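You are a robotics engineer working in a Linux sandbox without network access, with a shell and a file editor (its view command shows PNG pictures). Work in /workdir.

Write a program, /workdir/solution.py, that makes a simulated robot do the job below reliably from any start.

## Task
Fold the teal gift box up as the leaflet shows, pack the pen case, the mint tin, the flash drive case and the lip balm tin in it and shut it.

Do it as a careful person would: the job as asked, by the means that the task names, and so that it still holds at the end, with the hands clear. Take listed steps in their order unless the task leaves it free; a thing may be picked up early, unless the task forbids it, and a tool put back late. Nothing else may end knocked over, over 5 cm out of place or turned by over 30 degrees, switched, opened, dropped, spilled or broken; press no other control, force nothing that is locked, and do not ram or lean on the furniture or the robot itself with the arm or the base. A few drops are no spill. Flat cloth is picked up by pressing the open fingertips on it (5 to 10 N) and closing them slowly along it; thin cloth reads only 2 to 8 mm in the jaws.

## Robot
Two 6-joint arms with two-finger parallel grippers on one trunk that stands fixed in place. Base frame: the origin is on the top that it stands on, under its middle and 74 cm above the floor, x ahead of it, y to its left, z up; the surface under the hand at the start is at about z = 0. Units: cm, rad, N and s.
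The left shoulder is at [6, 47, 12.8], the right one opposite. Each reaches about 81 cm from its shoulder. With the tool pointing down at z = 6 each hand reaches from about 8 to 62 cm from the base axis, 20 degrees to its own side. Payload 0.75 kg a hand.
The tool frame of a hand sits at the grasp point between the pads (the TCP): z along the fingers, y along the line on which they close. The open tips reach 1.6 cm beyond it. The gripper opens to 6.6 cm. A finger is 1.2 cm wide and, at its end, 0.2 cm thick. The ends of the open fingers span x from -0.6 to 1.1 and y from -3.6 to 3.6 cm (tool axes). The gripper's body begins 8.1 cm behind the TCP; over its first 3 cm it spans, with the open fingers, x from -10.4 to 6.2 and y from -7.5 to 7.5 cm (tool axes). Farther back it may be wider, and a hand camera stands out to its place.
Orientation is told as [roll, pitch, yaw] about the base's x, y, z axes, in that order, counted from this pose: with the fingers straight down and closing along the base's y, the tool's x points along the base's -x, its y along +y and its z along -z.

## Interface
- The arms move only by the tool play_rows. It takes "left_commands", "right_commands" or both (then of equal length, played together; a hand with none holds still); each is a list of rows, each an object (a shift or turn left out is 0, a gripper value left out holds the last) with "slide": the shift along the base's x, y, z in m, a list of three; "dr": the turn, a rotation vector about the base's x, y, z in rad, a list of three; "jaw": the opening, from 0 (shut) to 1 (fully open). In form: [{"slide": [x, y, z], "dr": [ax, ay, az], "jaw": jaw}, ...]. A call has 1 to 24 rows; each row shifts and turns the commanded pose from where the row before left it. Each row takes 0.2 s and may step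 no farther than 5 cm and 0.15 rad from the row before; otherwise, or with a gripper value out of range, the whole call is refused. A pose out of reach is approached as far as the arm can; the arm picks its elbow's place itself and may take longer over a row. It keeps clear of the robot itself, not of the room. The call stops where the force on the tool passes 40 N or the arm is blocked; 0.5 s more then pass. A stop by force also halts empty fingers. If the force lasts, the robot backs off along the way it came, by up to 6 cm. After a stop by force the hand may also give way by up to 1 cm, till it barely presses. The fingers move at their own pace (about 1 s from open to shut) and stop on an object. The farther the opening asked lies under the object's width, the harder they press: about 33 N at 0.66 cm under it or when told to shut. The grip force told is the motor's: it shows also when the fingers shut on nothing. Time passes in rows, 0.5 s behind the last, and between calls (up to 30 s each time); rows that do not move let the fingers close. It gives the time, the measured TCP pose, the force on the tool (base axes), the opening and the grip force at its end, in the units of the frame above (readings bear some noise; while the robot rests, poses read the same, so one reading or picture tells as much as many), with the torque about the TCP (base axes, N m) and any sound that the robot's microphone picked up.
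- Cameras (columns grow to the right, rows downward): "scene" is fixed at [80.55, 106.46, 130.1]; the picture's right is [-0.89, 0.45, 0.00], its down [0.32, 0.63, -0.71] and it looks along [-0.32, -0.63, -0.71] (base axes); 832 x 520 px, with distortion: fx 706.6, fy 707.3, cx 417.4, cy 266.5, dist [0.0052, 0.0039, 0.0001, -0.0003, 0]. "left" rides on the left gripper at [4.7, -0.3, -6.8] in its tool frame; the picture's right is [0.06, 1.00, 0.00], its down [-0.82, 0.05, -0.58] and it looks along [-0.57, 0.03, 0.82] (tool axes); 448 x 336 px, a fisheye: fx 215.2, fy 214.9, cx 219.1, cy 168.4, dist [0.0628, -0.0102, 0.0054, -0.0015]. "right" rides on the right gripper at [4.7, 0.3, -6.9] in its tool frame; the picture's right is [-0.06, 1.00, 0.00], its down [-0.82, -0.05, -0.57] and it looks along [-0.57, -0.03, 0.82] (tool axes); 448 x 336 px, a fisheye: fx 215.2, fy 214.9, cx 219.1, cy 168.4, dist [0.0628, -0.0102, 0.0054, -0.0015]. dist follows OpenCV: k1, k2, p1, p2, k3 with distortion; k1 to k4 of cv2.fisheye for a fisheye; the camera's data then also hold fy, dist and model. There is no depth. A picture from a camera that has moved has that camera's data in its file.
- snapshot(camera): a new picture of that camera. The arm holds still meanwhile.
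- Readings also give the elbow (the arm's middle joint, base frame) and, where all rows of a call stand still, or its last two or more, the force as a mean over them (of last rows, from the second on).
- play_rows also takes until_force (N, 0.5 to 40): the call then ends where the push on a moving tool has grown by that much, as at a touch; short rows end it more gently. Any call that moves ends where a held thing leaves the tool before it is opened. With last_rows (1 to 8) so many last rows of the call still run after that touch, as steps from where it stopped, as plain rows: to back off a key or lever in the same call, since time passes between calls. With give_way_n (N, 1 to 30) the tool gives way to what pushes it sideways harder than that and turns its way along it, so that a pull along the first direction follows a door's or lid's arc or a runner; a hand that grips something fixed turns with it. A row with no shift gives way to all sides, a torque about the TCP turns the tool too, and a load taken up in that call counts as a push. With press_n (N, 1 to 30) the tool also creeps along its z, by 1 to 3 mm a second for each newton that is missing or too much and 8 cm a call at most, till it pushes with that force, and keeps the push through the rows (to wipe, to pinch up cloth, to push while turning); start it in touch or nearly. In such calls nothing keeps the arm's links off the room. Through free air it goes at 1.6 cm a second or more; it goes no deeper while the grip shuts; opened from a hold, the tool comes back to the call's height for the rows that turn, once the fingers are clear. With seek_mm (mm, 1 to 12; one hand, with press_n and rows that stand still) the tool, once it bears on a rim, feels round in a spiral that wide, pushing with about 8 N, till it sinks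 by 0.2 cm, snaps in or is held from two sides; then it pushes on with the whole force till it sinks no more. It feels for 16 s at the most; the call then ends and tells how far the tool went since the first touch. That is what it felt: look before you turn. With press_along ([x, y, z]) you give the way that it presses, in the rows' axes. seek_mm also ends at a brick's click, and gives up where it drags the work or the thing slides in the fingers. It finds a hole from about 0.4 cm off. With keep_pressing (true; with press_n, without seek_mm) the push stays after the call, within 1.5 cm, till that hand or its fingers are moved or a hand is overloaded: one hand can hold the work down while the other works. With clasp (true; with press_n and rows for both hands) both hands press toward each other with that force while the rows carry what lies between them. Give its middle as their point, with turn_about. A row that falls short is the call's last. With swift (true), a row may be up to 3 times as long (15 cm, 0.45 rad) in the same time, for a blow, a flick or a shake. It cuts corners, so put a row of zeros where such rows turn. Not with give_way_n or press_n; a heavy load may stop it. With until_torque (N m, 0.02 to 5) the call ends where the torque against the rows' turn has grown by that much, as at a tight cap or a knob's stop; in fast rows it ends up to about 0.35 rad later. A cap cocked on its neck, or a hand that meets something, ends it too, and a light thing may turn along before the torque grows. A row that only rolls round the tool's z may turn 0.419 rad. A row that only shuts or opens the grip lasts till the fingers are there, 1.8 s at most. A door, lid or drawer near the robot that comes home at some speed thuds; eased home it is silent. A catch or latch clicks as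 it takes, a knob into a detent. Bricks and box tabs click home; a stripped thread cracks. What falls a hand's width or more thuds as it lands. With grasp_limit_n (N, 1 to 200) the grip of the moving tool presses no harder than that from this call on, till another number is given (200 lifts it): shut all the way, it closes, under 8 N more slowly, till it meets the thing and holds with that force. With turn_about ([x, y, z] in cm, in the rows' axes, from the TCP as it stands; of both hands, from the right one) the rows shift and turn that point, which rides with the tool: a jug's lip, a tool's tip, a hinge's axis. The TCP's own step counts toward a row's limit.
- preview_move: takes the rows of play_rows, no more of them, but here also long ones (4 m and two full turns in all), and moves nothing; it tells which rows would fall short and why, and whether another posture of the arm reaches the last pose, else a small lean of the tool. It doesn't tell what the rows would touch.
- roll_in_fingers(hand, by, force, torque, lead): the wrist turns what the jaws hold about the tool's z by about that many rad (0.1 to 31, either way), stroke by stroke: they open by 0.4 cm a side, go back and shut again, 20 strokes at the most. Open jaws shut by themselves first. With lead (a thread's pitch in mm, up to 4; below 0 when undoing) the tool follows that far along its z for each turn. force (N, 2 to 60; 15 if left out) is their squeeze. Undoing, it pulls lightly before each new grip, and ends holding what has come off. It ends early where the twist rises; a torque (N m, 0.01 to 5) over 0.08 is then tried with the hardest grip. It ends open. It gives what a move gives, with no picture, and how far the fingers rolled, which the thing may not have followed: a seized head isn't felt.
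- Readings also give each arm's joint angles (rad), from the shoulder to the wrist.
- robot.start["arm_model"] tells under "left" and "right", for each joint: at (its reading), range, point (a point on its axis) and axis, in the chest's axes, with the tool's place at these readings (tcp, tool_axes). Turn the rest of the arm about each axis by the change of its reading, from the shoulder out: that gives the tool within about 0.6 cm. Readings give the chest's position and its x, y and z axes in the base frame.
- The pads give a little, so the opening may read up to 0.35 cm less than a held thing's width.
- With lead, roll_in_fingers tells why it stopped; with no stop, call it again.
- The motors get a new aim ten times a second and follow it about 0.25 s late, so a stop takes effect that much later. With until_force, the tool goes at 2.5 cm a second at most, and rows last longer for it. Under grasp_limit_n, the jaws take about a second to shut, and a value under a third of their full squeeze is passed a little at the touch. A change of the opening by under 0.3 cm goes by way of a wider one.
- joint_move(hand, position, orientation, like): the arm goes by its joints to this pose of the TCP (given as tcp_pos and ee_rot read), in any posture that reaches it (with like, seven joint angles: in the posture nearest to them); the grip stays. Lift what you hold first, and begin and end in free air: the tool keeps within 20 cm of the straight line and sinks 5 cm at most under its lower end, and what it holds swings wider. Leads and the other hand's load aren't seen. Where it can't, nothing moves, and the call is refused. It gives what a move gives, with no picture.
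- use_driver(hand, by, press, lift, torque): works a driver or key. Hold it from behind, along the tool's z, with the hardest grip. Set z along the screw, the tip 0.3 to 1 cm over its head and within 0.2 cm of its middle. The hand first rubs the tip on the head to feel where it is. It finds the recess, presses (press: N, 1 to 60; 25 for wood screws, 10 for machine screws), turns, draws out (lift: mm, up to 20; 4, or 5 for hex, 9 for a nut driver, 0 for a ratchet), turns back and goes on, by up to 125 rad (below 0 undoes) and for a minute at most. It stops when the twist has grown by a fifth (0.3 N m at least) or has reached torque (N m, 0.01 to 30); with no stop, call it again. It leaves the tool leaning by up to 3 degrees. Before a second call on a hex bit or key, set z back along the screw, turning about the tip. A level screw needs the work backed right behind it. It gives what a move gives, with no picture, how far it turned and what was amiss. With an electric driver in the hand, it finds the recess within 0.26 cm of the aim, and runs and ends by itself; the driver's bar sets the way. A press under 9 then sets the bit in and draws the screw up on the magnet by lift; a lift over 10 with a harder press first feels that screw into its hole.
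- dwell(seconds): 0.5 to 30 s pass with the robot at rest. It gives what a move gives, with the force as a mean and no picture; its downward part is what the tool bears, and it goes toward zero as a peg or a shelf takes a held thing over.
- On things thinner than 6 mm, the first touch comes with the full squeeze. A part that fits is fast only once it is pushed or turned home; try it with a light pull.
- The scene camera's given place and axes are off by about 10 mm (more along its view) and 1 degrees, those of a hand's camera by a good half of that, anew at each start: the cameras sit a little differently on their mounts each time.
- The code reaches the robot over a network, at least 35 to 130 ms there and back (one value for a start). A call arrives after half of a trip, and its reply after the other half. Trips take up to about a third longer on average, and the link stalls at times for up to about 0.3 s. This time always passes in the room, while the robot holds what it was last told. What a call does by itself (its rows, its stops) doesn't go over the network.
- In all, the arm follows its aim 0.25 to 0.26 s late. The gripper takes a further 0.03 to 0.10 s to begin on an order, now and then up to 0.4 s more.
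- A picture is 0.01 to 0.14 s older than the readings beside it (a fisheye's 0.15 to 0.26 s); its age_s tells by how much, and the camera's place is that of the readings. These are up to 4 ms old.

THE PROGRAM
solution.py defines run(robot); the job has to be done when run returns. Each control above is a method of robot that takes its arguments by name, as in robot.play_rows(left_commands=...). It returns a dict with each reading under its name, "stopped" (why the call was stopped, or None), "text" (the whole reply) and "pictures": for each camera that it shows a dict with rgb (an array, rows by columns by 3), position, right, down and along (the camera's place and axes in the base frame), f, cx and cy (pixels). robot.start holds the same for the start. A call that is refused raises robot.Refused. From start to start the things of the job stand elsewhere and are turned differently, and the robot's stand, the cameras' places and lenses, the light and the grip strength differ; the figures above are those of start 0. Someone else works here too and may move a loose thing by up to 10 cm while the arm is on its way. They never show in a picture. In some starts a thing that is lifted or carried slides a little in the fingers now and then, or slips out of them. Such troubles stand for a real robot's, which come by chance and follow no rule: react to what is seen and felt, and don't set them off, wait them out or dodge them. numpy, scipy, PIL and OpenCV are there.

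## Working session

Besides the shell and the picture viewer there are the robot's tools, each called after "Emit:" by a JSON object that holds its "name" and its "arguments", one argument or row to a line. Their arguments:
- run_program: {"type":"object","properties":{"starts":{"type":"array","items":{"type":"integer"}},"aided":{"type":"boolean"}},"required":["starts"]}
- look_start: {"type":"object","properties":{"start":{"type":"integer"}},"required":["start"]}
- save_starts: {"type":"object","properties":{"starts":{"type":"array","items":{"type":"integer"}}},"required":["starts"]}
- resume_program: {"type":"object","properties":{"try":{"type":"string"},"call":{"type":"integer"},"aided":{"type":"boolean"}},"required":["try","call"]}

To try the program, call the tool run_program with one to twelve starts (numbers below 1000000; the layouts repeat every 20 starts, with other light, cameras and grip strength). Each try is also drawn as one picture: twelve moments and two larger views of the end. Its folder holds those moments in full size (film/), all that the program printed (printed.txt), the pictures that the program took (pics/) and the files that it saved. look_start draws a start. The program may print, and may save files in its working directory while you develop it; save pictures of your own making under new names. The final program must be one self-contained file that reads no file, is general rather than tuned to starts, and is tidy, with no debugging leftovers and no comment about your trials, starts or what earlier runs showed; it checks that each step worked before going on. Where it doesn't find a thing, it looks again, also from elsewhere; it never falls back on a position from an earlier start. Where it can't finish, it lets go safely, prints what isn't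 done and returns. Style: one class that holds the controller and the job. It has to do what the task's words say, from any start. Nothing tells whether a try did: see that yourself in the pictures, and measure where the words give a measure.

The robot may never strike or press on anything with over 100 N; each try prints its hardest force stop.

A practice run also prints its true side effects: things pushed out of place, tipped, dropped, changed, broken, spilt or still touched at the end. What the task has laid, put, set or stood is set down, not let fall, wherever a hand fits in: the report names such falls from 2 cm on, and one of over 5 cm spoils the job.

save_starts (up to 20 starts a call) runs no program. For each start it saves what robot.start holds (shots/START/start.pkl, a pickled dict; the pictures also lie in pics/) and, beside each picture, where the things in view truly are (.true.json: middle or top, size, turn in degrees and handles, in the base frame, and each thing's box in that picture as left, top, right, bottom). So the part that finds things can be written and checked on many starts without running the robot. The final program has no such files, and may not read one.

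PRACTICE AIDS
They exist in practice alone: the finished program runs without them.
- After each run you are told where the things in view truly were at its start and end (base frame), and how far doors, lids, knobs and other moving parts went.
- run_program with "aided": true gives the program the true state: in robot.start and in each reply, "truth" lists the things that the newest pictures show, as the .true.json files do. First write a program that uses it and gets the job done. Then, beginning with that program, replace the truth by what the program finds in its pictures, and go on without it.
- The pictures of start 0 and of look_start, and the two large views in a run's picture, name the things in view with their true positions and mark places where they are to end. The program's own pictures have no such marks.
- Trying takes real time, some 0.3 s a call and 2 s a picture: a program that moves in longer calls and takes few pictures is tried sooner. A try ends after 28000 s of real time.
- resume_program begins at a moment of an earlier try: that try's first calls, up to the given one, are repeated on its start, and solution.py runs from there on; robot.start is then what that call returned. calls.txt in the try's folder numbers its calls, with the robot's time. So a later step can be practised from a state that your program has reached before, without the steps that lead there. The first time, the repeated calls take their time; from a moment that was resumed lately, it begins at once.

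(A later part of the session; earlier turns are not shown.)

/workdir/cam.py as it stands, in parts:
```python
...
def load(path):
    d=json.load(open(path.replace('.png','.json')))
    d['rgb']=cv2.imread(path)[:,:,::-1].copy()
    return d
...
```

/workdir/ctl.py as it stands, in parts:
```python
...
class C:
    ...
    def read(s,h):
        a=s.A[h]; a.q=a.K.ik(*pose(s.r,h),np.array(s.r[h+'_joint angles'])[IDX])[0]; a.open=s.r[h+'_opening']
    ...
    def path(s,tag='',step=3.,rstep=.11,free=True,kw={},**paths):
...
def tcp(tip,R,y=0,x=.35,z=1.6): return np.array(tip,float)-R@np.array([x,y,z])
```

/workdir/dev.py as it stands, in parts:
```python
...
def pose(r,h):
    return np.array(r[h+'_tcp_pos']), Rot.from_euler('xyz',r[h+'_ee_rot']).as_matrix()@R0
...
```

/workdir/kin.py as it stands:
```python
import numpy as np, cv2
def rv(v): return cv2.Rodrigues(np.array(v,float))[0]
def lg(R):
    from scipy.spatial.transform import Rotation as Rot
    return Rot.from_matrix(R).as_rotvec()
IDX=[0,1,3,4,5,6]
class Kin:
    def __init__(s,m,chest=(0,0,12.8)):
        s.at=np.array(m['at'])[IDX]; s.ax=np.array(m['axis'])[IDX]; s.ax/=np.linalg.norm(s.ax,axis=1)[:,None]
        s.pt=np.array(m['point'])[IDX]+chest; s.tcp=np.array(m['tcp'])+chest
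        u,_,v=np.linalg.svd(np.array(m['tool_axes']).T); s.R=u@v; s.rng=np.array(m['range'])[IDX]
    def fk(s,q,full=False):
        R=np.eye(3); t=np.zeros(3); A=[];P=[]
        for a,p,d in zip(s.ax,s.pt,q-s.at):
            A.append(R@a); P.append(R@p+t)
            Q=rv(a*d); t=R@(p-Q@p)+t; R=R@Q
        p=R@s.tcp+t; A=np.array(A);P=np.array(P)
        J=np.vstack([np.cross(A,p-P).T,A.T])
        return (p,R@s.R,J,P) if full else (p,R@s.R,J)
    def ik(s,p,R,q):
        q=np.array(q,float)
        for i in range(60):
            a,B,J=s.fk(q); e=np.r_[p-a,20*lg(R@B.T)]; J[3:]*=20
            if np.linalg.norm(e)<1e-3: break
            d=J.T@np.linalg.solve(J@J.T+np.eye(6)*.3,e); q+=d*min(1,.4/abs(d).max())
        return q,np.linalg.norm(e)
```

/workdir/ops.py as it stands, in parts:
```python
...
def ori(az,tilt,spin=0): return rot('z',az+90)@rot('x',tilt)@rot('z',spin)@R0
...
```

```bash
cd /workdir; cat > t6.py <<'E'
from ctl import *
import sys
np.set_printoptions(precision=2,suppress=True,linewidth=200)
def grav(K,q):
    p,R,J,P=K.fk(q,True); A=J[3:].T
    C=[(.8,(P[1]+P[2])/2,2),(.6,(P[2]+P[4])/2,3),(.3,P[4],4),(.9,P[4]+R[:,2]*9,6)]
    t=np.zeros(6)
    for m,c,n in C: t[:n]+=(np.cross(c-P[:n],[0,0,-9.8*m])*A[:n]).sum(1)/100
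    return t
def model(K,q,x,use):
    t=grav(K,q)
    p,R,J=K.fk(q+x[:6]+(x[6:12]*t if 'flex' in use else 0))
    if 'base' in use: B=rv(x[15:18]); p=B@(p-K.pt[1])+K.pt[1]+x[12:15]*50; R=B@R
    if 'tool' in use: p=p+R@x[18:21]*50; R=R@rv(x[21:24])
    return p,R
if __name__=='__main__':
  for d in('013_start6','013_start20','013_start13'):
    am,pics=pickle.load(open(f'runs/{d}/pics.pkl','rb'))
    for h in('right','left'):
        K=Kin(am[h]); D=[(x[6],*x[7][:2]) for x in pics if x[1]==h and len(x)>7 and x[7][2]>100 and x[7][3]<.25 and x[4][0]['yaw']==90 and x[4][0]['centre']==pics[0][4][0]['centre']]
        for use in([],['flex'],['base'],['base','tool'],['flex','base'],['flex','base','tool']):
            def f(x):
                e=[]
                for q,p,R in D: a,B=model(K,q,x,use); e+=[a-p,lg(B@R.T)*10]
                return np.r_[np.concatenate(e),x*.5]
            z=least_squares(f,np.zeros(24),loss='soft_l1',f_scale=.1); e=z.fun[:-24].reshape(-1,6)
            print(d,h,len(D),use,np.sqrt((e**2).mean(0)))
        x=z.x; print('   off',np.degrees(x[:6]),'flex',np.degrees(x[6:12]),'base',x[12:15]*50,np.degrees(x[15:18]),'tool',x[18:21]*50,np.degrees(x[21:]))
E
python t6.py
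```

```text
013_start6 right 33 [] [0.14 0.3  0.21 0.07 0.05 0.05]
013_start6 right 33 ['flex'] [0.14 0.27 0.08 0.1  0.05 0.04]
013_start6 right 33 ['base'] [0.1  0.09 0.06 0.05 0.03 0.04]
013_start6 right 33 ['base', 'tool'] [0.08 0.1  0.07 0.03 0.03 0.03]
013_start6 right 33 ['flex', 'base'] [0.1  0.09 0.06 0.05 0.03 0.04]
013_start6 right 33 ['flex', 'base', 'tool'] [0.08 0.09 0.07 0.03 0.03 0.03]
   off [-0.62 -0.24 -0.4   4.28 -2.18 -0.45] flex [-0.    0.03  0.   -0.44  0.08 -0.03] base [-0.95 -0.37 -0.05] [ 0.21  0.23 -0.62] tool [-0.05 -0.03 -0.03] [-0.19 -0.23 -0.45]
013_start6 left 17 [] [0.09 0.08 0.2  0.13 0.03 0.03]
013_start6 left 17 ['flex'] [0.09 0.07 0.15 0.14 0.04 0.03]
013_start6 left 17 ['base'] [0.05 0.02 0.14 0.08 0.03 0.02]
013_start6 left 17 ['base', 'tool'] [0.06 0.04 0.12 0.06 0.03 0.02]
013_start6 left 17 ['flex', 'base'] [0.05 0.04 0.1  0.06 0.02 0.03]
013_start6 left 17 ['flex', 'base', 'tool'] [0.06 0.03 0.09 0.06 0.02 0.03]
   off [-0.95  1.63  2.62  5.99 -0.75 -2.42] flex [ 0.    0.11 -0.89  0.42  1.69 -0.07] base [-0.6   0.58 -0.06] [-2.13 -1.49  0.95] tool [-0.07  0.12  0.05] [-0.06 -0.06  2.42]
013_start20 right 36 [] [0.09 0.1  0.07 0.05 0.04 0.05]
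013_start20 right 36 ['flex'] [0.09 0.09 0.07 0.06 0.05 0.05]
013_start20 right 36 ['base'] [0.08 0.09 0.07 0.05 0.04 0.05]
013_start20 right 36 ['base', 'tool'] [0.06 0.1  0.07 0.03 0.02 0.03]
013_start20 right 36 ['flex', 'base'] [0.08 0.09 0.07 0.05 0.04 0.04]
013_start20 right 36 ['flex', 'base', 'tool'] [0.06 0.09 0.07 0.03 0.02 0.03]
   off [ 0.26 -0.35  0.12 -1.89  0.41 -1.73] flex [-0.    0.02  0.05 -0.26 -0.   -0.06] base [ 0.26  0.16 -0.05] [-0.    0.04  0.26] tool [-0.06 -0.   -0.06] [-0.28 -0.3  -1.73]
013_start20 left 34 [] [0.12 0.07 0.12 0.05 0.04 0.03]
013_start20 left 34 ['flex'] [0.13 0.08 0.1  0.05 0.03 0.03]
013_start20 left 34 ['base'] [0.12 0.07 0.11 0.05 0.03 0.04]
013_start20 left 34 ['base', 'tool'] [0.12 0.07 0.1  0.03 0.02 0.03]
013_start20 left 34 ['flex', 'base'] [0.13 0.07 0.09 0.05 0.03 0.03]
013_start20 left 34 ['flex', 'base', 'tool'] [0.13 0.07 0.09 0.03 0.02 0.03]
   off [-0.16  0.4   2.36  0.76 -0.21  0.15] flex [ 0.    0.05 -0.41  0.01  0.36  0.05] base [ 0.12 -0.   -0.27] [-0.83 -0.7   0.16] tool [-0.01  0.   -0.22] [ 0.21 -0.19 -0.15]
013_start13 right 36 [] [0.09 0.07 0.07 0.06 0.04 0.04]
013_start13 right 36 ['flex'] [0.09 0.07 0.06 0.06 0.04 0.04]
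013_start13 right 36 ['base'] [0.09 0.06 0.05 0.05 0.03 0.04]
013_start13 right 36 ['base', 'tool'] [0.08 0.07 0.05 0.04 0.03 0.03]
013_start13 right 36 ['flex', 'base'] [0.09 0.06 0.05 0.05 0.03 0.04]
013_start13 right 36 ['flex', 'base', 'tool'] [0.08 0.07 0.04 0.04 0.03 0.03]
   off [-0.48 -0.59  0.57  2.83 -0.5  -2.1 ] flex [-0.    0.03 -0.09 -0.18 -0.12 -0.12] base [-0.14 -0.19 -0.17] [ 0.16  0.12 -0.48] tool [-0.06 -0.01 -0.01] [-0.15 -0.19 -2.1 ]
013_start13 left 31 [] [0.16 0.11 0.12 0.11 0.07 0.05]
013_start13 left 31 ['flex'] [0.16 0.1  0.11 0.11 0.07 0.05]
013_start13 left 31 ['base'] [0.15 0.1  0.11 0.11 0.07 0.05]
013_start13 left 31 ['base', 'tool'] [0.17 0.08 0.1  0.07 0.08 0.05]
013_start13 left 31 ['flex', 'base'] [0.15 0.1  0.11 0.11 0.07 0.05]
013_start13 left 31 ['flex', 'base', 'tool'] [0.15 0.08 0.1  0.05 0.08 0.05]
   off [-0.2  -3.11 -0.33  0.71  1.08  0.77] flex [ 0.    0.05  0.13 -1.87 -2.05 -0.06] base [ 0.1  -0.51 -1.29] [2.02 0.59 0.2 ] tool [ 0.01 -0.04 -0.85] [ 0.04 -0.42 -0.77]
```

```bash
cd /workdir; cat > t7.py <<'E'
from t6 import *
import matplotlib
E
python t7.py 2>&1 | tail -1
cat > t7.py <<'E'
from t6 import *
for d in('013_start6','013_start20','013_start13'):
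    am,pics=pickle.load(open(f'runs/{d}/pics.pkl','rb')); rec=pickle.load(open(f'runs/{d}/rec.pkl','rb'))
    L=open(f'runs/{d}/log.txt').read()
    for h in('right','left'):
        K=Kin(am[h]); X=[]
        for tag,hh,q,qc,des,bias,sg,F,f,t in rec:
            if hh!=h: continue
            if abs(qc-q).max()>.06: break
            J=K.fk(q)[2]; tau=J.T@np.r_[np.array(f)/100,t]
            X.append((qc-q,tau,grav(K,q),sg))
        if len(X)<8: print(d,h,len(X)); continue
        X=np.array(X); print(d,h,len(X))
        for j in range(6):
            A=np.c_[X[:,1,j],X[:,2,j],np.ones(len(X))]; y=np.degrees(X[:,0,j]); c=np.linalg.lstsq(A,y,rcond=None)[0]
            A2=np.c_[X[:,3,j],X[:,3,j]*abs(X[:,2,j]),X[:,2,j],np.ones(len(X))]; c2=np.linalg.lstsq(A2,y,rcond=None)[0]
            print('  ',j,'dq~tau,g,1',c,'res %.3f'%np.std(A@c-y),'| ~sg,sg|g|,g,1',c2,'res %.3f'%np.std(A2@c2-y),'g',X[:,2,j].min().round(1),X[:,2,j].max().round(1))
E
python t7.py
```

```text
ModuleNotFoundError: No module named 'matplotlib'
013_start6 right 3
013_start6 left 1
013_start20 right 8
   0 dq~tau,g,1 [0.02 0.   0.6 ] res 0.106 | ~sg,sg|g|,g,1 [0.07 0.   0.   0.62] res 0.083 g 0.0 0.0
   1 dq~tau,g,1 [-0.79 -0.2   2.17] res 0.800 | ~sg,sg|g|,g,1 [ 0.65  0.06 -0.29  2.32] res 0.144 g 4.9 8.2
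   2 dq~tau,g,1 [-0.31  0.39 -1.76] res 0.340 | ~sg,sg|g|,g,1 [-2.64  0.79  0.55 -2.39] res 0.235 g 3.7 4.3
   3 dq~tau,g,1 [ 1.39 -1.68 -1.5 ] res 0.278 | ~sg,sg|g|,g,1 [ 0.73 -1.1  -0.47 -1.16] res 0.155 g -0.4 -0.1
   4 dq~tau,g,1 [ 0.14 -1.37 -1.29] res 0.344 | ~sg,sg|g|,g,1 [-0.17  2.   -0.19 -1.15] res 0.264 g -0.4 0.3
   5 dq~tau,g,1 [  13.64 3917.13   -0.58] res 0.466 | ~sg,sg|g|,g,1 [  -0.1   -49.46 3449.9    -0.49] res 0.555 g 0.0 0.0
013_start20 left 0
013_start13 right 3
013_start13 left 0
```

```bash
cd /workdir; cat > t7.py <<'E'
from t6 import *
for d,h in(('013_start13','right'),('013_start20','left')):
    am,pics=pickle.load(open(f'runs/{d}/pics.pkl','rb')); rec=pickle.load(open(f'runs/{d}/rec.pkl','rb'))
    K=Kin(am[h]); k=0
    for tag,hh,q,qc,des,bias,sg,F,f,t in rec:
        if hh!=h: continue
        J=K.fk(q)[2]; tau=J.T@np.r_[np.array(f)/100,t]; k+=1
        if k<20: print(np.degrees(q).round().astype(int),np.degrees(qc-q).round(1),sg.astype(int),tau.round(1),grav(K,q).round(1)[1:5],(K.fk(qc)[0]-K.fk(q)[0]).round(1))
E
python t7.py; grep -h -E "TXT|STOP" runs/013_start13/log.txt | cut -c1-330 | head -3;  grep -h -E "TXT|STOP" runs/013_start20/log.txt | cut -c1-330 | head -3
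```

```text
[ 45 -13 123  17  56  37] [-0.   0.2  0.8  0.4 -1.1 -0.5] [-1 -1  1  1 -1 -1] [-0.2 -0.3 -2.2  0.1 -1.1 -0. ] [ 4.1  4.3 -0.2  0.2] [-0.   0.  -0.4]
[ 69  -1 123   3  32  22] [ 0.6  1.8 -1.  -1.9 -0.8  1.6] [ 1  1 -1 -1 -1 -1] [-0.1  0.2  2.  -0.   1.2  0. ] [ 5.2  4.1 -0.   0.3] [ 0.2  0.7 -0.6]
[ 40   4 113  10  69 -24] [ 0.5  1.1 -0.3 -1.5 -1.2  0.5] [-1  1 -1 -1  1 -1] [ 0.1  0.7  2.6 -0.2  1.2  0. ] [ 5.6  3.8 -0.1 -0.1] [ 0.5  0.1 -0.7]
[  69  -11  134  -30   28 -112] [-0.6 -0.3  2.3 -4.2 -4.9  4. ] [-1 -1  1 -1 -1 -1] [ 0.6  0.1 -1.8 -0.1 -0.8 -0. ] [4.1 4.1 0.2 0.3] [ 0.1  0.1 -0.3]
[  70  -10  138  -24   32 -106] [ 0.3  1.5  2.3 -4.2 -4.2  5.2] [1 1 1 1 1 1] [ 0.1 -1.1 -1.5 -0.3 -0.5 -0.1] [3.9 3.8 0.1 0.2] [-0.1 -0.2 -1.5]
[  67  -11  136  -30   25 -111] [-0.6 -0.3  1.3 -5.  -4.9  4.7] [-1 -1 -1 -1 -1 -1] [-0.   1.3  1.6  0.2  0.6  0. ] [4.1 4.  0.1 0.3] [0.4 0.6 0.4]
[  65  -13  134  -36   18 -117] [-1.  -0.3  1.2 -7.1 -5.   6.2] [-1 -1 -1 -1 -1 -1] [0.1 1.1 1.4 0.2 0.5 0. ] [4.1 4.3 0.1 0.4] [0.4 0.5 0.6]
[  67  -11  136  -33   24 -108] [-0.6  1.3  2.  -4.3 -4.2  4.2] [1 1 1 1 1 1] [-0.1 -0.9 -1.1 -0.1 -0.4 -0. ] [4.1 4.  0.1 0.3] [-0.  -0.  -1.2]
[  59    8  113  -35   39 -141] [-0.6  0.7  0.8 -1.3 -3.3  1.1] [-1  1 -1 -1  1 -1] [-0.1  0.2  1.9  0.4  0.8  0.1] [6.3 4.1 0.2 0.2] [ 0.4  0.4 -0.6]
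[ 67  18 104 -52  40 -33] [ 0.5  1.2  0.4 -5.4 -1.1  5.9] [ 1  1 -1 -1  1  1] [-1.1  0.4  2.3  0.5  1.1  0.1] [7.3 4.1 0.3 0. ] [ 0.2  0.6 -0.5]
[ 69  21  96 -40  55 -37] [ 0.6  1.2  0.1 -2.9 -1.   3.4] [ 1  1 -1  1  1 -1] [-0.9  0.3  2.4  0.3  1.4 -0. ] [7.6 4.1 0.4 0. ] [ 0.2  0.5 -0.6]
[ 72  23  98 -34  62 -31] [ 0.6  1.2  1.  -2.  -1.1  2.8] [1 1 1 1 1 1] [-0.2 -1.1 -0.9 -0.4 -0.2 -0.1] [ 7.5  3.8  0.3 -0.1] [-0.1 -0.  -1.1]
[ 69  22  95 -38  57 -39] [ 0.3 -1.3  0.6 -3.2 -2.2  3.2] [-1 -1 -1 -1 -1 -1] [-0.3  2.   1.4  0.4  0.3  0. ] [7.7 4.1 0.4 0. ] [0.5 0.7 1.3]
[ 66  20  94 -43  50 -45] [ 0.3 -1.5  1.  -4.2 -2.3  4.3] [-1 -1 -1 -1 -1 -1] [-0.   1.4  1.1  0.4  0.3  0. ] [7.7 4.3 0.4 0.1] [0.4 0.5 1.5]
[ 69  20  97 -39  56 -37] [ 0.5  1.   1.3 -2.6 -1.3  3.2] [1 1 1 1 1 1] [ 0.5 -1.  -1.5 -0.3 -0.7 -0. ] [7.5 4.1 0.4 0. ] [ 0.  -0.  -1.1]
[ 18  17 105  35  70  24] [ 0.  -0.1 -0.4  0.1 -0.2 -0. ] [-1 -1  1  1 -1  1] [-0.9 -0.  -1.8  0.1 -1.1 -0. ] [ 6.8  3.6 -0.4 -0.2] [0.3 0.1 0.2]
[ 67  -6 126   6  33  -2] [ 1.1  0.3  0.1 -3.2 -1.4  3.2] [ 1 -1  1 -1 -1  1] [-0.1 -0.3 -2.2  0.1 -1.  -0. ] [ 4.8  4.2 -0.   0.4] [ 0.   0.3 -0.1]
[47 18 96  9 61 95] [-0.7  1.8 -1.4  1.7  0.3 -1.4] [-1  1 -1  1  1  1] [ 0.   0.8  2.8 -0.2  1.5 -0. ] [ 7.3  4.1 -0.1  0.1] [ 0.4  0.4 -0.6]
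[48 20 97 20 69 95] [-0.4  1.7  0.1  1.7 -0.1 -1.1] [1 1 1 1 1 1] [-0.1 -1.  -1.1  0.1 -0.5 -0. ] [ 7.3  3.9 -0.2 -0.1] [-0.2  0.1 -1.1]
[49  8 84  5 80 52] [ 12.2  22.9 -18.2   5.9 -13.9   5.8] [ 1  1 -1  1 -1  1] [-0.7 -1.2 -2.3 -0.1 -1.4 -0. ] [ 6.7  4.5 -0.1  0.1] [ -2.7 -17.5  -7.7]
[48 10 84  4 73 46] [ 10.5  27.4 -17.6  10.8 -19.5 -39. ] [ 1  1 -1  1 -1 -1] [-0.9 -1.  -1.9 -0.1 -1.2  0. ] [ 6.9  4.6 -0.   0.2] [ -1.7 -18.7 -11.7]
[50 12 84 13 68 84] [ 14.4  13.4   9.   24.7 -35.7  56.7] [ 1  1  1  1 -1  1] [ -8.7 -12.   -2.6  -1.3   0.9   0.5] [ 7.2  4.6 -0.2  0.2] [ -9.2 -13.9 -11.4]
[50 13 87 12 66 84] [ 13.5  17.4  -3.   12.7 -33.3 -77.9] [-1  1 -1  1 -1 -1] [-0.8  2.1  2.5 -0.3  0.8  0.2] [ 7.3  4.5 -0.1  0.2] [ -5.2 -16.4  -9. ]
[51 15 92 16 54 69] [ 15.9  16.6  -6.4  14.4 -15.  -56.9] [ 1  1 -1  1 -1 -1] [-0.5  1.7  2.3 -0.3  0.8  0.1] [ 7.4  4.5 -0.2  0.2] [-11.1 -13.5  -8.5]
[58 26 88 23 37 29] [  5.7   4.8  -4.1   1.5  -3.9 -22.6] [ 1  1 -1  1 -1 -1] [-0.7 -0.1 -0.7  0.  -0.6  0.1] [ 8.4  4.5 -0.2  0.4] [-3.7 -4.8 -1.3]
[58 28 85 20 32 25] [  3.1   0.8  -3.9  -1.7  -5.3 -24.8] [ 1  1 -1  1 -1 -1] [ 0.2 -0.4 -1.4  0.1 -0.8 -0.1] [ 8.7  4.5 -0.1  0.4] [-0.6 -3.8  2.9]
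[59 29 86 25 32 19] [  5.3   1.1  -2.3  -1.    1.1 -13.1] [ 1  1 -1  1  1 -1] [-0.6  0.4 -0.1  0.2 -0.2  0.2] [ 8.7  4.4 -0.2  0.4] [-4.6 -2.8  0.1]
[ 54  35  78  30  45 -10] [  3.6  10.  -25.5 -10.6  26.2 -55.9] [ 1  1 -1 -1  1 -1] [-0.3  0.4 -1.7  0.1 -1.3 -0. ] [ 9.1  4.4 -0.3  0.2] [-1.8 -2.4  1.9]
[ 51  45  55  14  67 -20] [ 7.4  1.5 -3.4 -2.6  1.4 -6.3] [ 1  1 -1 -1  1 -1] [-0.1 -0.8 -1.9  0.1 -1.3 -0. ] [10.   4.5 -0.2  0.2] [-5.5 -4.2  0.2]
[42 51 48 38 85 37] [-0.7 -1.5  1.3  1.9 -0.7 -1.6] [-1 -1  1  1 -1  1] [-1.7 -0.6 -2.7  0.2 -2.7 -0. ] [10.2  4.3 -0.5 -0.1] [0.2 0.  1.2]
[43 51 49 45 92 42] [-0.3  0.7  1.6  1.9 -0.3 -1.9] [1 1 1 1 1 1] [ 1.2 -0.4  0.8  0.   1.2 -0. ] [10.   4.2 -0.6 -0.2] [-0.3  0.1 -0.9]
[40 50 47 39 86 35] [-0.6 -1.6  0.9  1.2 -0.7 -2. ] [-1 -1 -1 -1 -1 -1] [-0.6  1.8  0.4 -0.3 -0.7  0. ] [10.1  4.4 -0.5 -0. ] [0.3 0.1 1.4]
[37 48 46 33 79 28] [-0.7 -1.8  0.6  1.2 -0.4 -1.7] [-1 -1 -1 -1 -1 -1] [-0.8  1.7  0.1 -0.3 -0.9  0.1] [10.2  4.5 -0.4  0.1] [0.4 0.2 1.7]
[40 48 49 39 86 34] [-0.3  1.1  0.6  1.7  0.1 -1.3] [1 1 1 1 1 1] [-0.4 -1.6 -1.5  0.4 -0.9 -0. ] [10.   4.4 -0.5 -0. ] [-0.2  0.  -1. ]
[ 49  52  38  20  83 -15] [  6.6  -5.6   7.2  -5.6 -10.1 -24.9] [ 1 -1  1 -1 -1 -1] [-6.5  1.3 -0.9 -0.3 -2.   0.9] [10.4  4.5 -0.3  0.1] [-3.5 -3.6  1.8]
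[ 50  52  38  20  82 -16] [ 11.1  -4.1   5.1  -1.5 -12.3 -28.5] [ 1  1 -1  1 -1 -1] [-8.6  0.1 -2.9 -0.3 -3.6  1. ] [10.4  4.5 -0.3  0.1] [-8.2 -7.6  2.1]
[51 51 38 15 82 -7] [  9.2   1.6  -2.3  -6.2  -7.4 -16. ] [-1  1 -1 -1  1  1] [-2.2  6.5  6.2 -0.6  3.6  0.4] [10.4  4.5 -0.2  0.1] [-5.  -6.4 -0.2]
[56 51 45 19 84 -4] [  8.2   3.9  -7.1  -5.1  -4.  -15. ] [1 1 1 1 1 1] [-0.5 -1.5 -2.7  0.  -2.2  0. ] [10.2  4.4 -0.3  0. ] [-4.5 -5.6 -0.6]
137  l e=[-8.344  4.373  5.037] re=83.6 F=[ 3 -5  0] o=6.62 box[25.0, -12.0, 0.2] 90.0 t0 STOP stopped in row 5 (left hand): the arm was blocked (hand on the other arm); the commanded p
140  l e=[-4.955  3.126  3.463] re=90.5 F=[ 4 -6  2] o=6.62 box[25.0, -12.0, 0.2] 90.0 t0 STOP stopped in row 7 (left hand): the arm was blocked (hand on the other arm); the commanded p
   TXT ['left hand out of reach, approached as far as the arm can: row 7 (row 7: the arm would meet the other arm; short by 0.3 cm and 0.07 rad)']
132  l e=[ 2.65  17.173  7.226] re=11.6 F=[ 4 -3  3] o=6.61 box[30.0, -12.0, 0.2] 90.0 t0 STOP stopped in row 8 (left hand): the force on the tool passed its limit at 46 N (the readings
   TXT ['left hand out of reach, approached as far as the arm can: row 8 (row 8: the arm would meet the other arm; short by 1.6 cm and 0.017 rad)']
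137  l e=[ 1.268 18.359 11.048] re=44.8 F=[ 4 -2  2] o=6.61 box[30.0, -12.0, 0.2] 90.0 t0 STOP stopped in row 4 (left hand): the force on the tool passed its limit at 40 N (the readings
```

```bash
cd /workdir; cat > t7.py <<'E'
from t6 import *
for d in('013_start6','013_start20','013_start13'):
    am,pics=pickle.load(open(f'runs/{d}/pics.pkl','rb')); rec=pickle.load(open(f'runs/{d}/rec.pkl','rb'))
    h='right'; K=Kin(am[h]); X=[]
    for tag,hh,q,qc,des,bias,sg,F,f,t in rec:
        if hh!=h: continue
        if abs(qc-q).max()>.3: break
        X.append((q,qc,sg,grav(K,q),K.fk(qc)))
    def dq(x,r): 
        p,R,J=r[4]; return np.degrees(r[1]-r[0]+np.linalg.solve(J,np.r_[x[:3],R@x[3:6]]))
    def f(x): return np.concatenate([dq(x,r)-(x[6:12]+x[12:18]*abs(r[3]))*r[2]-x[18:24]*r[3]-x[24:30] for r in X]+[x[12:30]*.2])
    z=least_squares(f,np.zeros(30),loss='soft_l1',f_scale=.1); x=z.x; e=z.fun[:-18].reshape(-1,6)
    print(d,len(X),'dp',x[:3],'dR',np.degrees(x[3:6]),'\n f0',x[6:12],'f1',x[12:18],'\n g',x[18:24],'c',x[24:],'\n res',e.std(0),np.median(abs(e),0))
    print(pics[0][3]['right_ee_rot'], pickle.load(open(f'shots/{int(d[9:])%20}/start.pkl','rb'))['right_ee_rot'])
print(e[:22])
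E
python t7.py; grep -h -E "STOP" runs/013_start13/calls.txt | head -2; sed -n 135,137p runs/013_start13/calls.txt | cut -c1-600
```

```text
013_start6 53 dp [-0.02  0.    0.93] dR [-1.24 -0.71 -0.02] 
 f0 [0.16 0.6  0.34 0.24 0.32 0.3 ] f1 [-0.    0.05  0.05 -0.09  0.24 -0.  ] 
 g [ 0.   -0.17 -0.05 -0.84 -0.48  0.  ] c [ 0.01  0.34 -0.    0.08 -0.45  0.  ] 
 res [0.22 0.2  0.26 0.26 0.24 0.4 ] [0.13 0.1  0.13 0.12 0.15 0.2 ]
[0.36, -0.004, -0.003] [-0.012, 0.007, 0.002]
013_start20 53 dp [-0.08 -0.01  1.29] dR [-1.35 -0.55 -0.17] 
 f0 [0.19 0.78 1.79 0.17 0.32 0.21] f1 [-0.    0.04 -0.31  0.22 -0.25 -0.  ] 
 g [-0.   -0.13  0.31 -0.58 -0.64  0.  ] c [ 0.19 -0.18 -1.67 -0.04 -0.05 -0.  ] 
 res [0.14 0.21 0.26 0.24 0.26 0.3 ] [0.08 0.14 0.17 0.1  0.16 0.16]
[0.359, 0.009, -0.007] [0.0, 0.009, -0.002]
013_start13 53 dp [-0.1   0.06  0.88] dR [-1.22 -0.79 -0.12] 
 f0 [ 0.17  0.46 -0.04  0.14  0.39  0.2 ] f1 [ 0.    0.09  0.14  0.58 -0.12 -0.  ] 
 g [ 0.   -0.17  0.33 -0.74 -0.85  0.  ] c [ 0.18  0.4  -1.71  0.02 -0.35  0.  ] 
 res [0.12 0.13 0.22 0.28 0.16 0.4 ] [0.09 0.08 0.14 0.11 0.09 0.16]
[0.356, -0.007, -0.003] [-0.012, 0.009, 0.002]
[[ 0.02 -0.18  0.43  0.3  -0.16 -0.15]
 [-0.03  0.    0.04 -0.08  0.2  -0.09]
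 [-0.16 -0.29  0.24 -0.03 -0.07 -0.34]
 [-0.    0.12  0.15 -0.04 -0.02  0.37]
 [ 0.3   0.16  0.45 -0.96 -0.15  1.57]
 [-0.03  0.02  0.26  0.11 -0.04  0.21]
 [-0.16 -0.02  0.19  0.55 -0.03 -0.69]
 [-0.3  -0.16 -0.02  1.11 -0.08 -1.41]
 [ 0.14 -0.02  0.05 -0.3   0.12  0.65]
 [-0.11  0.01  0.   -0.18 -0.24  0.56]
 [-0.09  0.2  -0.36 -0.21  0.31  0.44]
 [-0.12 -0.01 -0.13  0.09  0.08  0.05]
 [-0.1   0.01  0.08  0.18 -0.03  0.24]
 [ 0.    0.04  0.08 -0.12  0.1   0.63]
 [-0.21 -0.03 -0.26  0.05  0.05 -0.14]
 [-0.05 -0.04  0.45  0.08 -0.09 -0.11]
 [ 0.19  0.39 -0.39 -0.43  0.3   0.14]
 [-0.1   0.12 -0.19  0.25  0.11 -0.41]
 [-0.14 -0.09  0.21  0.19 -0.35 -0.09]
 [-0.09  0.09  0.03  0.17  0.08 -0.  ]
 [-0.05 -0.06  0.22 -0.06 -0.36 -0.14]
 [ 0.05 -0.08  0.03 -0.13 -0.33  0.02]]
135 164.7 s dwell
136 164.7 s snapshot
137 166.3 s play_rows
```

```bash
cd /workdir; cat > solution.py <<'E'
import sys; sys.path.insert(0,'/workdir')
from ops import *
def run(robot):
    f=open('log.txt','w'); rec=[]; rng=np.random.default_rng(2); S={}
    def got(h,r,tag):
        q=K.ik(*pose(r,h),np.array(r[h+'_joint angles'])[IDX])[0]
        rec.append((h,tag,q,S['qc'].copy(),S['sg'].copy(),r[h+'_contact_force'],r[h+'_wrist_torque'],np.array(r[h+'_joint angles'])[IDX]))
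        if tag!='free' or r['stopped']: print(h,tag,pose(r,h)[0]-K.fk(S['qc'])[0],pose(r,h)[0],r[h+'_contact_force'],r['clock'],[l[:200] for l in r['text'].split('\n') if not l.startswith(('left_','right_','clock','chest','left joints','right joints','stops so far'))],file=f)
    def to(h,qs,tag,still=0,**kw):
        rows=[]
        for q in qs:
            q0=S['qc']; n=int(abs(q-q0).max()/.06)+1
            for i in range(n):
                p0,Ra,_=K.fk(q0+(q-q0)*i/n); p,R,_=K.fk(q0+(q-q0)*(i+1)/n); rows.append({'slide':list((p-p0)/100),'dr':list(lg(R@Ra.T))})
            S['sg']=np.sign(q-q0); S['qc']=q
        rows+=[{'slide':[0,0,0]}]*still
        for i in range(0,len(rows),24): r=robot.play_rows(**{h+'_commands':rows[i:i+24]},**kw)
        got(h,r,tag); return r
    def jm(h,p,R):
        r=robot.joint_move(hand=h,position=list(p),orientation=list(Rot.from_matrix(R@R0).as_euler('xyz')))
        S['qc']=K.ik(p,R,np.array(r[h+'_joint angles'])[IDX])[0]; S['sg']=np.zeros(6); got(h,r,'jm')
    am=robot.start['arm_model']
    for h,s in(('right',-1),('left',1)): K=Kin(am[h]); jm(h,np.array([33,s*42,25.]),R0)
    for h,s in(('right',-1),('left',1)):
        K=Kin(am[h]); jm(h,np.array([33,s*40,25.]),R0); k=0
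        while k<22:
            R=ori(s*90+rng.uniform(-50,50),rng.uniform(0,45),90*(1+s)+rng.uniform(-100,100)); p=[rng.uniform(20,38),s*rng.uniform(-12,32),rng.uniform(10,16)]
            q,e=K.ik(p,R,S['qc'])
            if e>.05 or (q<K.rng[:,0]+.2).any() or (q>K.rng[:,1]-.2).any() or q[2]<.5 or q[4]<.5 or abs(q-S['qc']).max()>1.2: continue
            k+=1; sg=rng.choice([-1,1],6); st=np.radians([2,3,2.5,3,3,3])
            try:
                to(h,[q-sg*st,q-sg*st/2,q],'free',3); to(h,[q-sg*st/2,q-sg*st],'free',3)
            except robot.Refused as e: print(e,file=f); break
        if h=='right':
            R=ori(-90,45); p=tcp([24,-33,2.2],R,-3.3); jm(h,p+[0,0,8],R); to(h,[K.ik(p,R,S['qc'])[0]],'pre')
            for i in range(16):
                p=p-[0,0,.25]; r=to(h,[K.ik(p,R,S['qc'])[0]],'down',3)
                if r[h+'_contact_force'][2]>25: break
            for i in range(6):
                p=p+[0,0,.25]; r=to(h,[K.ik(p,R,S['qc'])[0]],'up',3)
            for kp in(False,True):
                to(h,[],'press',8,press_n=3,press_along=[0,0,-1],keep_pressing=kp); to(h,[],'after',3)
                p=p+[0,0,.7]; to(h,[K.ik(p,R,S['qc'])[0]],'lift',3)
        jm(h,np.array([33,s*42,25.]),R0)
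    pickle.dump((am,rec),open('rec.pkl','wb'))
E
```

```text
(no output)
```

Emit:
{"name": "run_program", "arguments": {
  "starts": [6,21]
}}

```text
start 6: the program ran to its end; ended at 303 s after 122 calls; force stops 0; side effects: none; picture: runs/014_start6/film.png
truly, at the start (base frame, cm): teal gift box middle [20.0, -17.0, 0.2], turned 90.0 degrees; pen case middle [23.3, 23.2, 1.4], turned -73.0 degrees; teal gift box inside top [19.8, -17.0, 0.3], turned 90.0 degrees; mint tin middle [14.9, 25.2, 1.3], turned -73.0 degrees; flash drive case middle [17.4, 16.9, 1.4], turned -73.0 degrees; lip balm tin middle [8.8, 18.8, 1.4], turned -73.0 degrees; teal gift box right front ear middle [29.7, -5.0, 0.2], turned to -0.0 degrees (shut 90.0, open 0.0); teal gift box inner wall middle [34.8, -17.0, 0.2], turned to 0.0 degrees (shut 90.0, open 0.0); teal gift box wall top middle [32.2, -17.0, 0.2], turned to -0.0 degrees (shut 90.0, open 0.0); teal gift box front wall middle [29.5, -17.0, 0.2], turned to -0.0 degrees (shut 90.0, open 0.0); teal gift box right side middle [20.0, -5.0, 0.2], turned to 0.0 degrees (shut 90.0, open 0.0); gift tray middle [15.7, 20.9, 0.6], turned -73.0 degrees; teal gift box right back ear middle [10.5, -5.0, 0.2], turned to 0.0 degrees (shut 90.0, open 0.0); teal gift box left front ear middle [29.7, -29.0, 0.2], turned to -0.0 degrees (shut 90.0, open 0.0); teal gift box back wall middle [10.4, -17.0, 0.2], turned to -0.0 degrees (shut 90.0, open 0.0); teal gift box left side middle [20.0, -29.0, 0.2], turned to 0.0 degrees (shut 90.0, open 0.0)
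truly, at the end (base frame, cm): teal gift box middle [20.0, -17.0, 0.2], turned 90.0 degrees; pen case middle [23.3, 23.2, 1.4], turned -73.0 degrees; teal gift box inside top [19.8, -17.0, 0.3], turned 90.0 degrees; mint tin middle [14.9, 25.2, 1.3], turned -73.0 degrees; flash drive case middle [17.4, 16.9, 1.4], turned -73.0 degrees; lip balm tin middle [8.8, 18.8, 1.4], turned -73.0 degrees; teal gift box left front ear middle [29.7, -29.0, 0.2], turned to -0.0 degrees (shut 90.0, open 0.0); teal gift box left side middle [20.0, -29.0, 0.2], turned to 0.0 degrees (shut 90.0, open 0.0); teal gift box wall top middle [32.2, -17.0, 0.2], turned to -0.0 degrees (shut 90.0, open 0.0); teal gift box inner wall middle [34.8, -17.0, 0.2], turned to 0.0 degrees (shut 90.0, open 0.0); teal gift box front wall middle [29.5, -17.0, 0.2], turned to -0.0 degrees (shut 90.0, open 0.0); teal gift box left back ear middle [10.5, -29.0, 0.2], turned to 0.0 degrees (shut 90.0, open 0.0); gift tray middle [15.7, 20.9, 0.6], turned -73.0 degrees; teal gift box back wall middle [10.4, -17.0, 0.2], turned to -0.0 degrees (shut 90.0, open 0.0); teal gift box left lid wing middle [1.1, -28.0, 0.2], turned to 0.0 degrees (shut 90.0, open 0.0); teal gift box right front ear middle [29.7, -5.0, 0.2], turned to -0.0 degrees (shut 90.0, open 0.0)
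truly, parts that move: teal gift box right front ear turns from 90 (shut) to 0 (open) degrees: -0 at the start, -0 to -0 on the way, -0 at the end; teal gift box inner wall turns from 90 (shut) to 0 (open) degrees: 0 at the start, 0 to 0 on the way, 0 at the end; teal gift box wall top turns from 90 (shut) to 0 (open) degrees: -0 at the start, -0 to -0 on the way, -0 at the end; teal gift box front wall turns from 90 (shut) to 0 (open) degrees: -0 at the start, -0 to -0 on the way, -0 at the end; teal gift box right side turns from 90 (shut) to 0 (open) degrees: 0 at the start, 0 to 0 on the way, 0 at the end; teal gift box right back ear turns from 90 (shut) to 0 (open) degrees: 0 at the start, 0 to 0 on the way, 0 at the end; teal gift box left front ear turns from 90 (shut) to 0 (open) degrees: -0 at the start, -0 to -0 on the way, -0 at the end; teal gift box back wall turns from 90 (shut) to 0 (open) degrees: -0 at the start, -0 to -0 on the way, -0 at the end

start 21: the program ran to its end; ended at 305 s after 123 calls; force stops 1, the hardest at 40 N; side effects: none; picture: runs/014_start21/film.png
truly, at the start (base frame, cm): teal gift box middle [30.0, -17.0, 0.2], turned 90.0 degrees; pen case middle [13.5, 29.6, 1.4], turned 51.0 degrees; teal gift box inside top [29.8, -17.0, 0.3], turned 90.0 degrees; mint tin middle [16.6, 21.5, 1.3], turned 51.0 degrees; flash drive case middle [22.0, 28.3, 1.4], turned 51.0 degrees; lip balm tin middle [25.3, 20.1, 1.4], turned 51.0 degrees; teal gift box right side middle [30.0, -5.0, 0.2], turned to 0.0 degrees (shut 90.0, open 0.0); teal gift box right front ear middle [39.7, -5.0, 0.2], turned to -0.0 degrees (shut 90.0, open 0.0); teal gift box front wall middle [39.5, -17.0, 0.2], turned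 to -0.0 degrees (shut 90.0, open 0.0); teal gift box wall top middle [42.2, -17.0, 0.2], turned to -0.0 degrees (shut 90.0, open 0.0); teal gift box right back ear middle [20.5, -5.0, 0.2], turned to 0.0 degrees (shut 90.0, open 0.0); teal gift box inner wall middle [44.8, -17.0, 0.2], turned to 0.0 degrees (shut 90.0, open 0.0); teal gift box back wall middle [20.4, -17.0, 0.2], turned to -0.0 degrees (shut 90.0, open 0.0); teal gift box left side middle [30.0, -29.0, 0.2], turned to 0.0 degrees (shut 90.0, open 0.0); teal gift box left front ear middle [39.7, -29.0, 0.2], turned to -0.0 degrees (shut 90.0, open 0.0); teal gift box right lid wing middle [11.2, -6.0, 0.2], turned to 0.0 degrees (shut 90.0, open 0.0)
truly, at the end (base frame, cm): teal gift box middle [30.0, -17.0, 0.2], turned 90.0 degrees; pen case middle [13.5, 29.6, 1.4], turned 51.0 degrees; teal gift box inside top [29.8, -17.0, 0.3], turned 90.0 degrees; mint tin middle [16.6, 21.5, 1.3], turned 51.0 degrees; flash drive case middle [22.0, 28.3, 1.4], turned 51.0 degrees; lip balm tin middle [25.3, 20.1, 1.4], turned 51.0 degrees; teal gift box left side middle [30.0, -29.0, 0.2], turned to 0.0 degrees (shut 90.0, open 0.0); teal gift box left front ear middle [39.7, -29.0, 0.2], turned to -0.0 degrees (shut 90.0, open 0.0); teal gift box left back ear middle [20.5, -29.0, 0.2], turned to 0.0 degrees (shut 90.0, open 0.0); gift tray middle [19.7, 24.6, 0.6], turned 51.0 degrees; teal gift box front wall middle [39.5, -17.0, 0.2], turned to -0.0 degrees (shut 90.0, open 0.0); teal gift box left lid wing middle [11.1, -28.0, 0.2], turned to 0.0 degrees (shut 90.0, open 0.0); teal gift box wall top middle [42.2, -17.0, 0.2], turned to -0.0 degrees (shut 90.0, open 0.0); teal gift box inner wall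 middle [44.8, -17.0, 0.2], turned to 0.0 degrees (shut 90.0, open 0.0); teal gift box back wall middle [20.4, -17.0, 0.2], turned to -0.0 degrees (shut 90.0, open 0.0); teal gift box lid middle [11.4, -17.0, 0.2], turned to 0.0 degrees (shut 90.0, open 0.0)
truly, parts that move: teal gift box right side turns from 90 (shut) to 0 (open) degrees: 0 at the start, 0 to 0 on the way, 0 at the end; teal gift box right front ear turns from 90 (shut) to 0 (open) degrees: -0 at the start, -0 to -0 on the way, -0 at the end; teal gift box front wall turns from 90 (shut) to 0 (open) degrees: -0 at the start, -0 to -0 on the way, -0 at the end; teal gift box wall top turns from 90 (shut) to 0 (open) degrees: -0 at the start, -0 to -0 on the way, -0 at the end; teal gift box right back ear turns from 90 (shut) to 0 (open) degrees: 0 at the start, 0 to 0 on the way, 0 at the end; teal gift box inner wall turns from 90 (shut) to 0 (open) degrees: 0 at the start, 0 to 0 on the way, 0 at the end; teal gift box back wall turns from 90 (shut) to 0 (open) degrees: -0 at the start, -0 to -0 on the way, -0 at the end; teal gift box left side turns from 90 (shut) to 0 (open) degrees: 0 at the start, 0 to 0 on the way, 0 at the end
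```

```bash
cd /workdir; cat runs/014_start6/log.txt | cut -c1-420
```

```text
right jm [ 0.31  0.2  -0.62] [ 33.31 -41.8   24.38] [6.0, 1.4, 3.6] 1.9 []
left jm [ 0.41 -0.16 -0.65] [33.41 41.84 24.35] [5.7, -2.4, 1.4] 3.3 []
right jm [-0.14 -0.14 -0.68] [ 32.86 -40.14  24.32] [-1.1, -0.8, -2.2] 4.1 []
right jm [ 0.06  -0.022 -0.375] [ 24.41 -31.82  13.29] [5.3, 1.6, 0.0] 138.8 []
right pre [0.15  0.008 0.255] [ 24.5  -31.79   5.92] [1.1, 0.2, 3.3] 140.7 []
right down [0.13  0.008 0.155] [ 24.48 -31.79   5.57] [1.3, 0.1, 2.6] 142.1 []
right down [ 0.14  -0.002  0.145] [ 24.49 -31.8    5.31] [1.1, -1.0, 3.5] 143.5 []
right down [ 0.15  -0.012  0.045] [ 24.5  -31.81   4.96] [1.8, -1.1, 2.6] 144.9 []
right down [0.17  0.058 0.065] [ 24.52 -31.74   4.73] [1.3, -0.7, 3.6] 146.3 []
right down [0.07  0.048 0.115] [ 24.42 -31.75   4.53] [1.2, -0.7, 2.8] 147.7 []
right down [0.13  0.058 0.155] [ 24.48 -31.74   4.32] [1.5, -0.1, 3.8] 149.1 []
right down [0.17  0.068 0.165] [ 24.52 -31.73   4.08] [1.1, 0.1, 3.2] 150.4 []
right down [0.1   0.038 0.105] [ 24.45 -31.76   3.77] [0.1, 0.0, 3.8] 151.8 []
right down [ 0.07  -0.012  0.095] [ 24.42 -31.81   3.51] [1.2, -0.4, 3.1] 153.2 []
right down [ 0.1   -0.052  0.255] [ 24.45 -31.85   3.42] [-2.6, -6.2, 14.3] 154.6 []
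right down [ 0.11  -0.082  0.475] [ 24.46 -31.88   3.39] [-10.7, -13.8, 29.1] 156.0 []
right up [ 0.12  -0.092  0.215] [ 24.47 -31.89   3.38] [-1.4, -7.4, 16.4] 157.3 []
right up [ 0.12  -0.072 -0.015] [ 24.47 -31.87   3.4 ] [3.7, -3.7, 5.4] 158.7 []
right up [ 0.12  -0.062 -0.255] [ 24.47 -31.86   3.41] [4.0, 0.8, -0.1] 160.1 []
right up [-0.15  -0.132 -0.515] [ 24.2  -31.93   3.4 ] [1.7, -0.5, -5.4] 161.5 []
right up [-0.29  -0.122 -0.515] [ 24.06 -31.92   3.65] [2.0, 0.4, -4.9] 162.9 []
right up [-0.39  -0.122 -0.555] [ 23.96 -31.92   3.86] [1.8, 0.2, -5.4] 164.2 []
right press [-0.04   0.008 -0.715] [ 24.31 -31.79   3.7 ] [-0.3, -0.7, 2.6] 166.4 []
right after [-0.06   0.008 -0.735] [ 24.29 -31.79   3.68] [0.1, 0.4, 3.1] 167.6 []
right lift [-0.36  -0.072 -1.335] [ 23.99 -31.87   3.78] [1.9, 1.7, -4.5] 169.0 []
right press [-0.02   0.008 -1.525] [ 24.33 -31.79   3.59] [1.7, -0.2, 3.9] 171.2 []
right after [-0.06  -0.012 -1.585] [ 24.29 -31.81   3.53] [1.3, -0.7, 3.8] 172.4 []
right lift [-0.31  -0.072 -2.195] [ 24.04 -31.87   3.62] [2.2, 0.6, -4.6] 173.7 []
right jm [ 0.05  0.02 -1.17] [ 33.05 -41.98  23.83] [-0.2, -0.8, -4.1] 175.8 []
left jm [-0.26  0.26 -0.34] [32.74 40.26 24.66] [-5.1, 1.6, -2.9] 176.6 []
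left jm [ 0.36 -0.23 -0.69] [33.36 41.77 24.31] [4.1, -1.3, 1.4] 303.4 []
```

```bash
cd /workdir; cat > t7.py <<'E'
from t6 import *
def gfeat(K,q):
    p,R,J,P=K.fk(q,True); A=J[3:].T; out=[]
    for c,n in(((P[1]+P[2])/2,2),((P[2]+P[4])/2,3),(P[4],4),(P[4]+R[:,2]*10,6),(P[4]+R[:,2]*10-R[:,0]*5,6)):
        t=np.zeros(6); t[:n]=(np.cross(c-P[:n],[0,0,-9.8])*A[:n]).sum(1)/100; out.append(t)
    return np.array(out).T
for d in('014_start6','014_start21'):
  am,rec=pickle.load(open(f'runs/{d}/rec.pkl','rb'))
  for h in('right','left'):
    K=Kin(am[h]); X=[r for r in rec if r[0]==h and r[1]=='free']
    D=np.degrees([r[3]-r[2] for r in X]); S=np.array([r[4] for r in X]); G=np.array([grav(K,r[2]) for r in X]); T=np.array([K.fk(r[2])[2].T@np.r_[np.array(r[5])/100,r[6]] for r in X])
    print(d,h,len(X),'q-read',np.degrees(np.std([r[2]-r[7] for r in X],0)))
    for j in range(6):
        A=np.c_[S[:,j],S[:,j]*abs(G[:,j]),G[:,j],np.ones(len(X))][:,[0,1,2,3] if j in(1,2,3,4) else [0,3]]; c=np.linalg.lstsq(A,D[:,j],rcond=None)[0]; ct=np.linalg.lstsq(A,T[:,j],rcond=None)[0]
        print('  ',j,c,'res %.3f'%np.std(A@c-D[:,j]),' tau',ct,'res %.2f'%np.std(A@ct-T[:,j]))
E
python t7.py
```

```text
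014_start6 right 44 q-read [0.04 0.04 0.06 0.06 0.06 0.07]
   0 [ 0.13 -0.06] res 0.179  tau [-0.08 -0.05] res 0.21
   1 [ 0.4   0.07 -0.18 -0.05] res 0.207  tau [ 0.22 -0.14 -0.    0.29] res 0.85
   2 [ 1.4  -0.21  0.32 -1.54] res 0.367  tau [ 1.82 -0.79 -0.24  1.09] res 0.64
   3 [ 0.13  0.05 -0.26  0.13] res 0.178  tau [-0.06  0.1   0.   -0.01] res 0.21
   4 [ 0.27 -0.35 -0.65 -0.02] res 0.229  tau [-0.38  3.5   0.49 -0.07] res 0.82
   5 [ 0.19 -0.13] res 0.267  tau [-0.02  0.  ] res 0.04
014_start6 left 44 q-read [0.04 0.04 0.07 0.06 0.07 0.07]
   0 [0.17 0.06] res 0.177  tau [-0.04 -0.08] res 0.41
   1 [ 0.56  0.06 -0.14 -0.12] res 0.228  tau [-0.76  0.03  0.06 -0.1 ] res 0.77
   2 [ 0.45 -0.03 -0.26  0.66] res 0.381  tau [-0.12 -0.26 -0.21  0.93] res 0.80
   3 [ 0.11  0.16 -0.88 -0.06] res 0.177  tau [-0.06  0.33  0.18 -0.01] res 0.20
   4 [ 0.19  0.22 -0.52  0.05] res 0.257  tau [-0.25  2.24  0.46 -0.13] res 0.99
   5 [0.18 0.02] res 0.259  tau [-0.02 -0.01] res 0.03
014_start21 right 44 q-read [0.04 0.05 0.07 0.05 0.06 0.06]
   0 [0.17 0.02] res 0.181  tau [-0.17 -0.07] res 0.27
   1 [ 0.32  0.1  -0.14 -0.33] res 0.213  tau [-0.17 -0.05 -0.04  0.41] res 0.68
   2 [-0.13  0.09 -0.14  0.44] res 0.411  tau [ 2.73 -0.87  0.04 -0.33] res 0.80
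   3 [ 0.18  0.06 -0.88 -0.02] res 0.185  tau [-0.02 -0.17 -0.12 -0.02] res 0.15
   4 [ 0.25 -0.12 -0.75 -0.01] res 0.331  tau [-0.32  2.9   0.77 -0.22] res 0.71
   5 [0.15 0.  ] res 0.295  tau [-0.01 -0.  ] res 0.03
014_start21 left 44 q-read [0.04 0.05 0.06 0.06 0.06 0.07]
   0 [0.19 0.11] res 0.146  tau [-0.02  0.01] res 0.38
   1 [ 0.44  0.09 -0.12 -0.24] res 0.200  tau [-0.84  0.03  0.03  0.09] res 0.84
   2 [ 1.09 -0.17 -0.09 -0.11] res 0.320  tau [-1.69  0.08  0.16 -0.5 ] res 0.84
   3 [ 0.05  0.37 -0.72 -0.1 ] res 0.153  tau [0.   0.19 0.31 0.05] res 0.21
   4 [ 0.22 -0.11 -1.01  0.03] res 0.229  tau [-0.13  2.06  1.04 -0.09] res 1.03
   5 [0.09 0.12] res 0.241  tau [-0.01 -0.01] res 0.03
```

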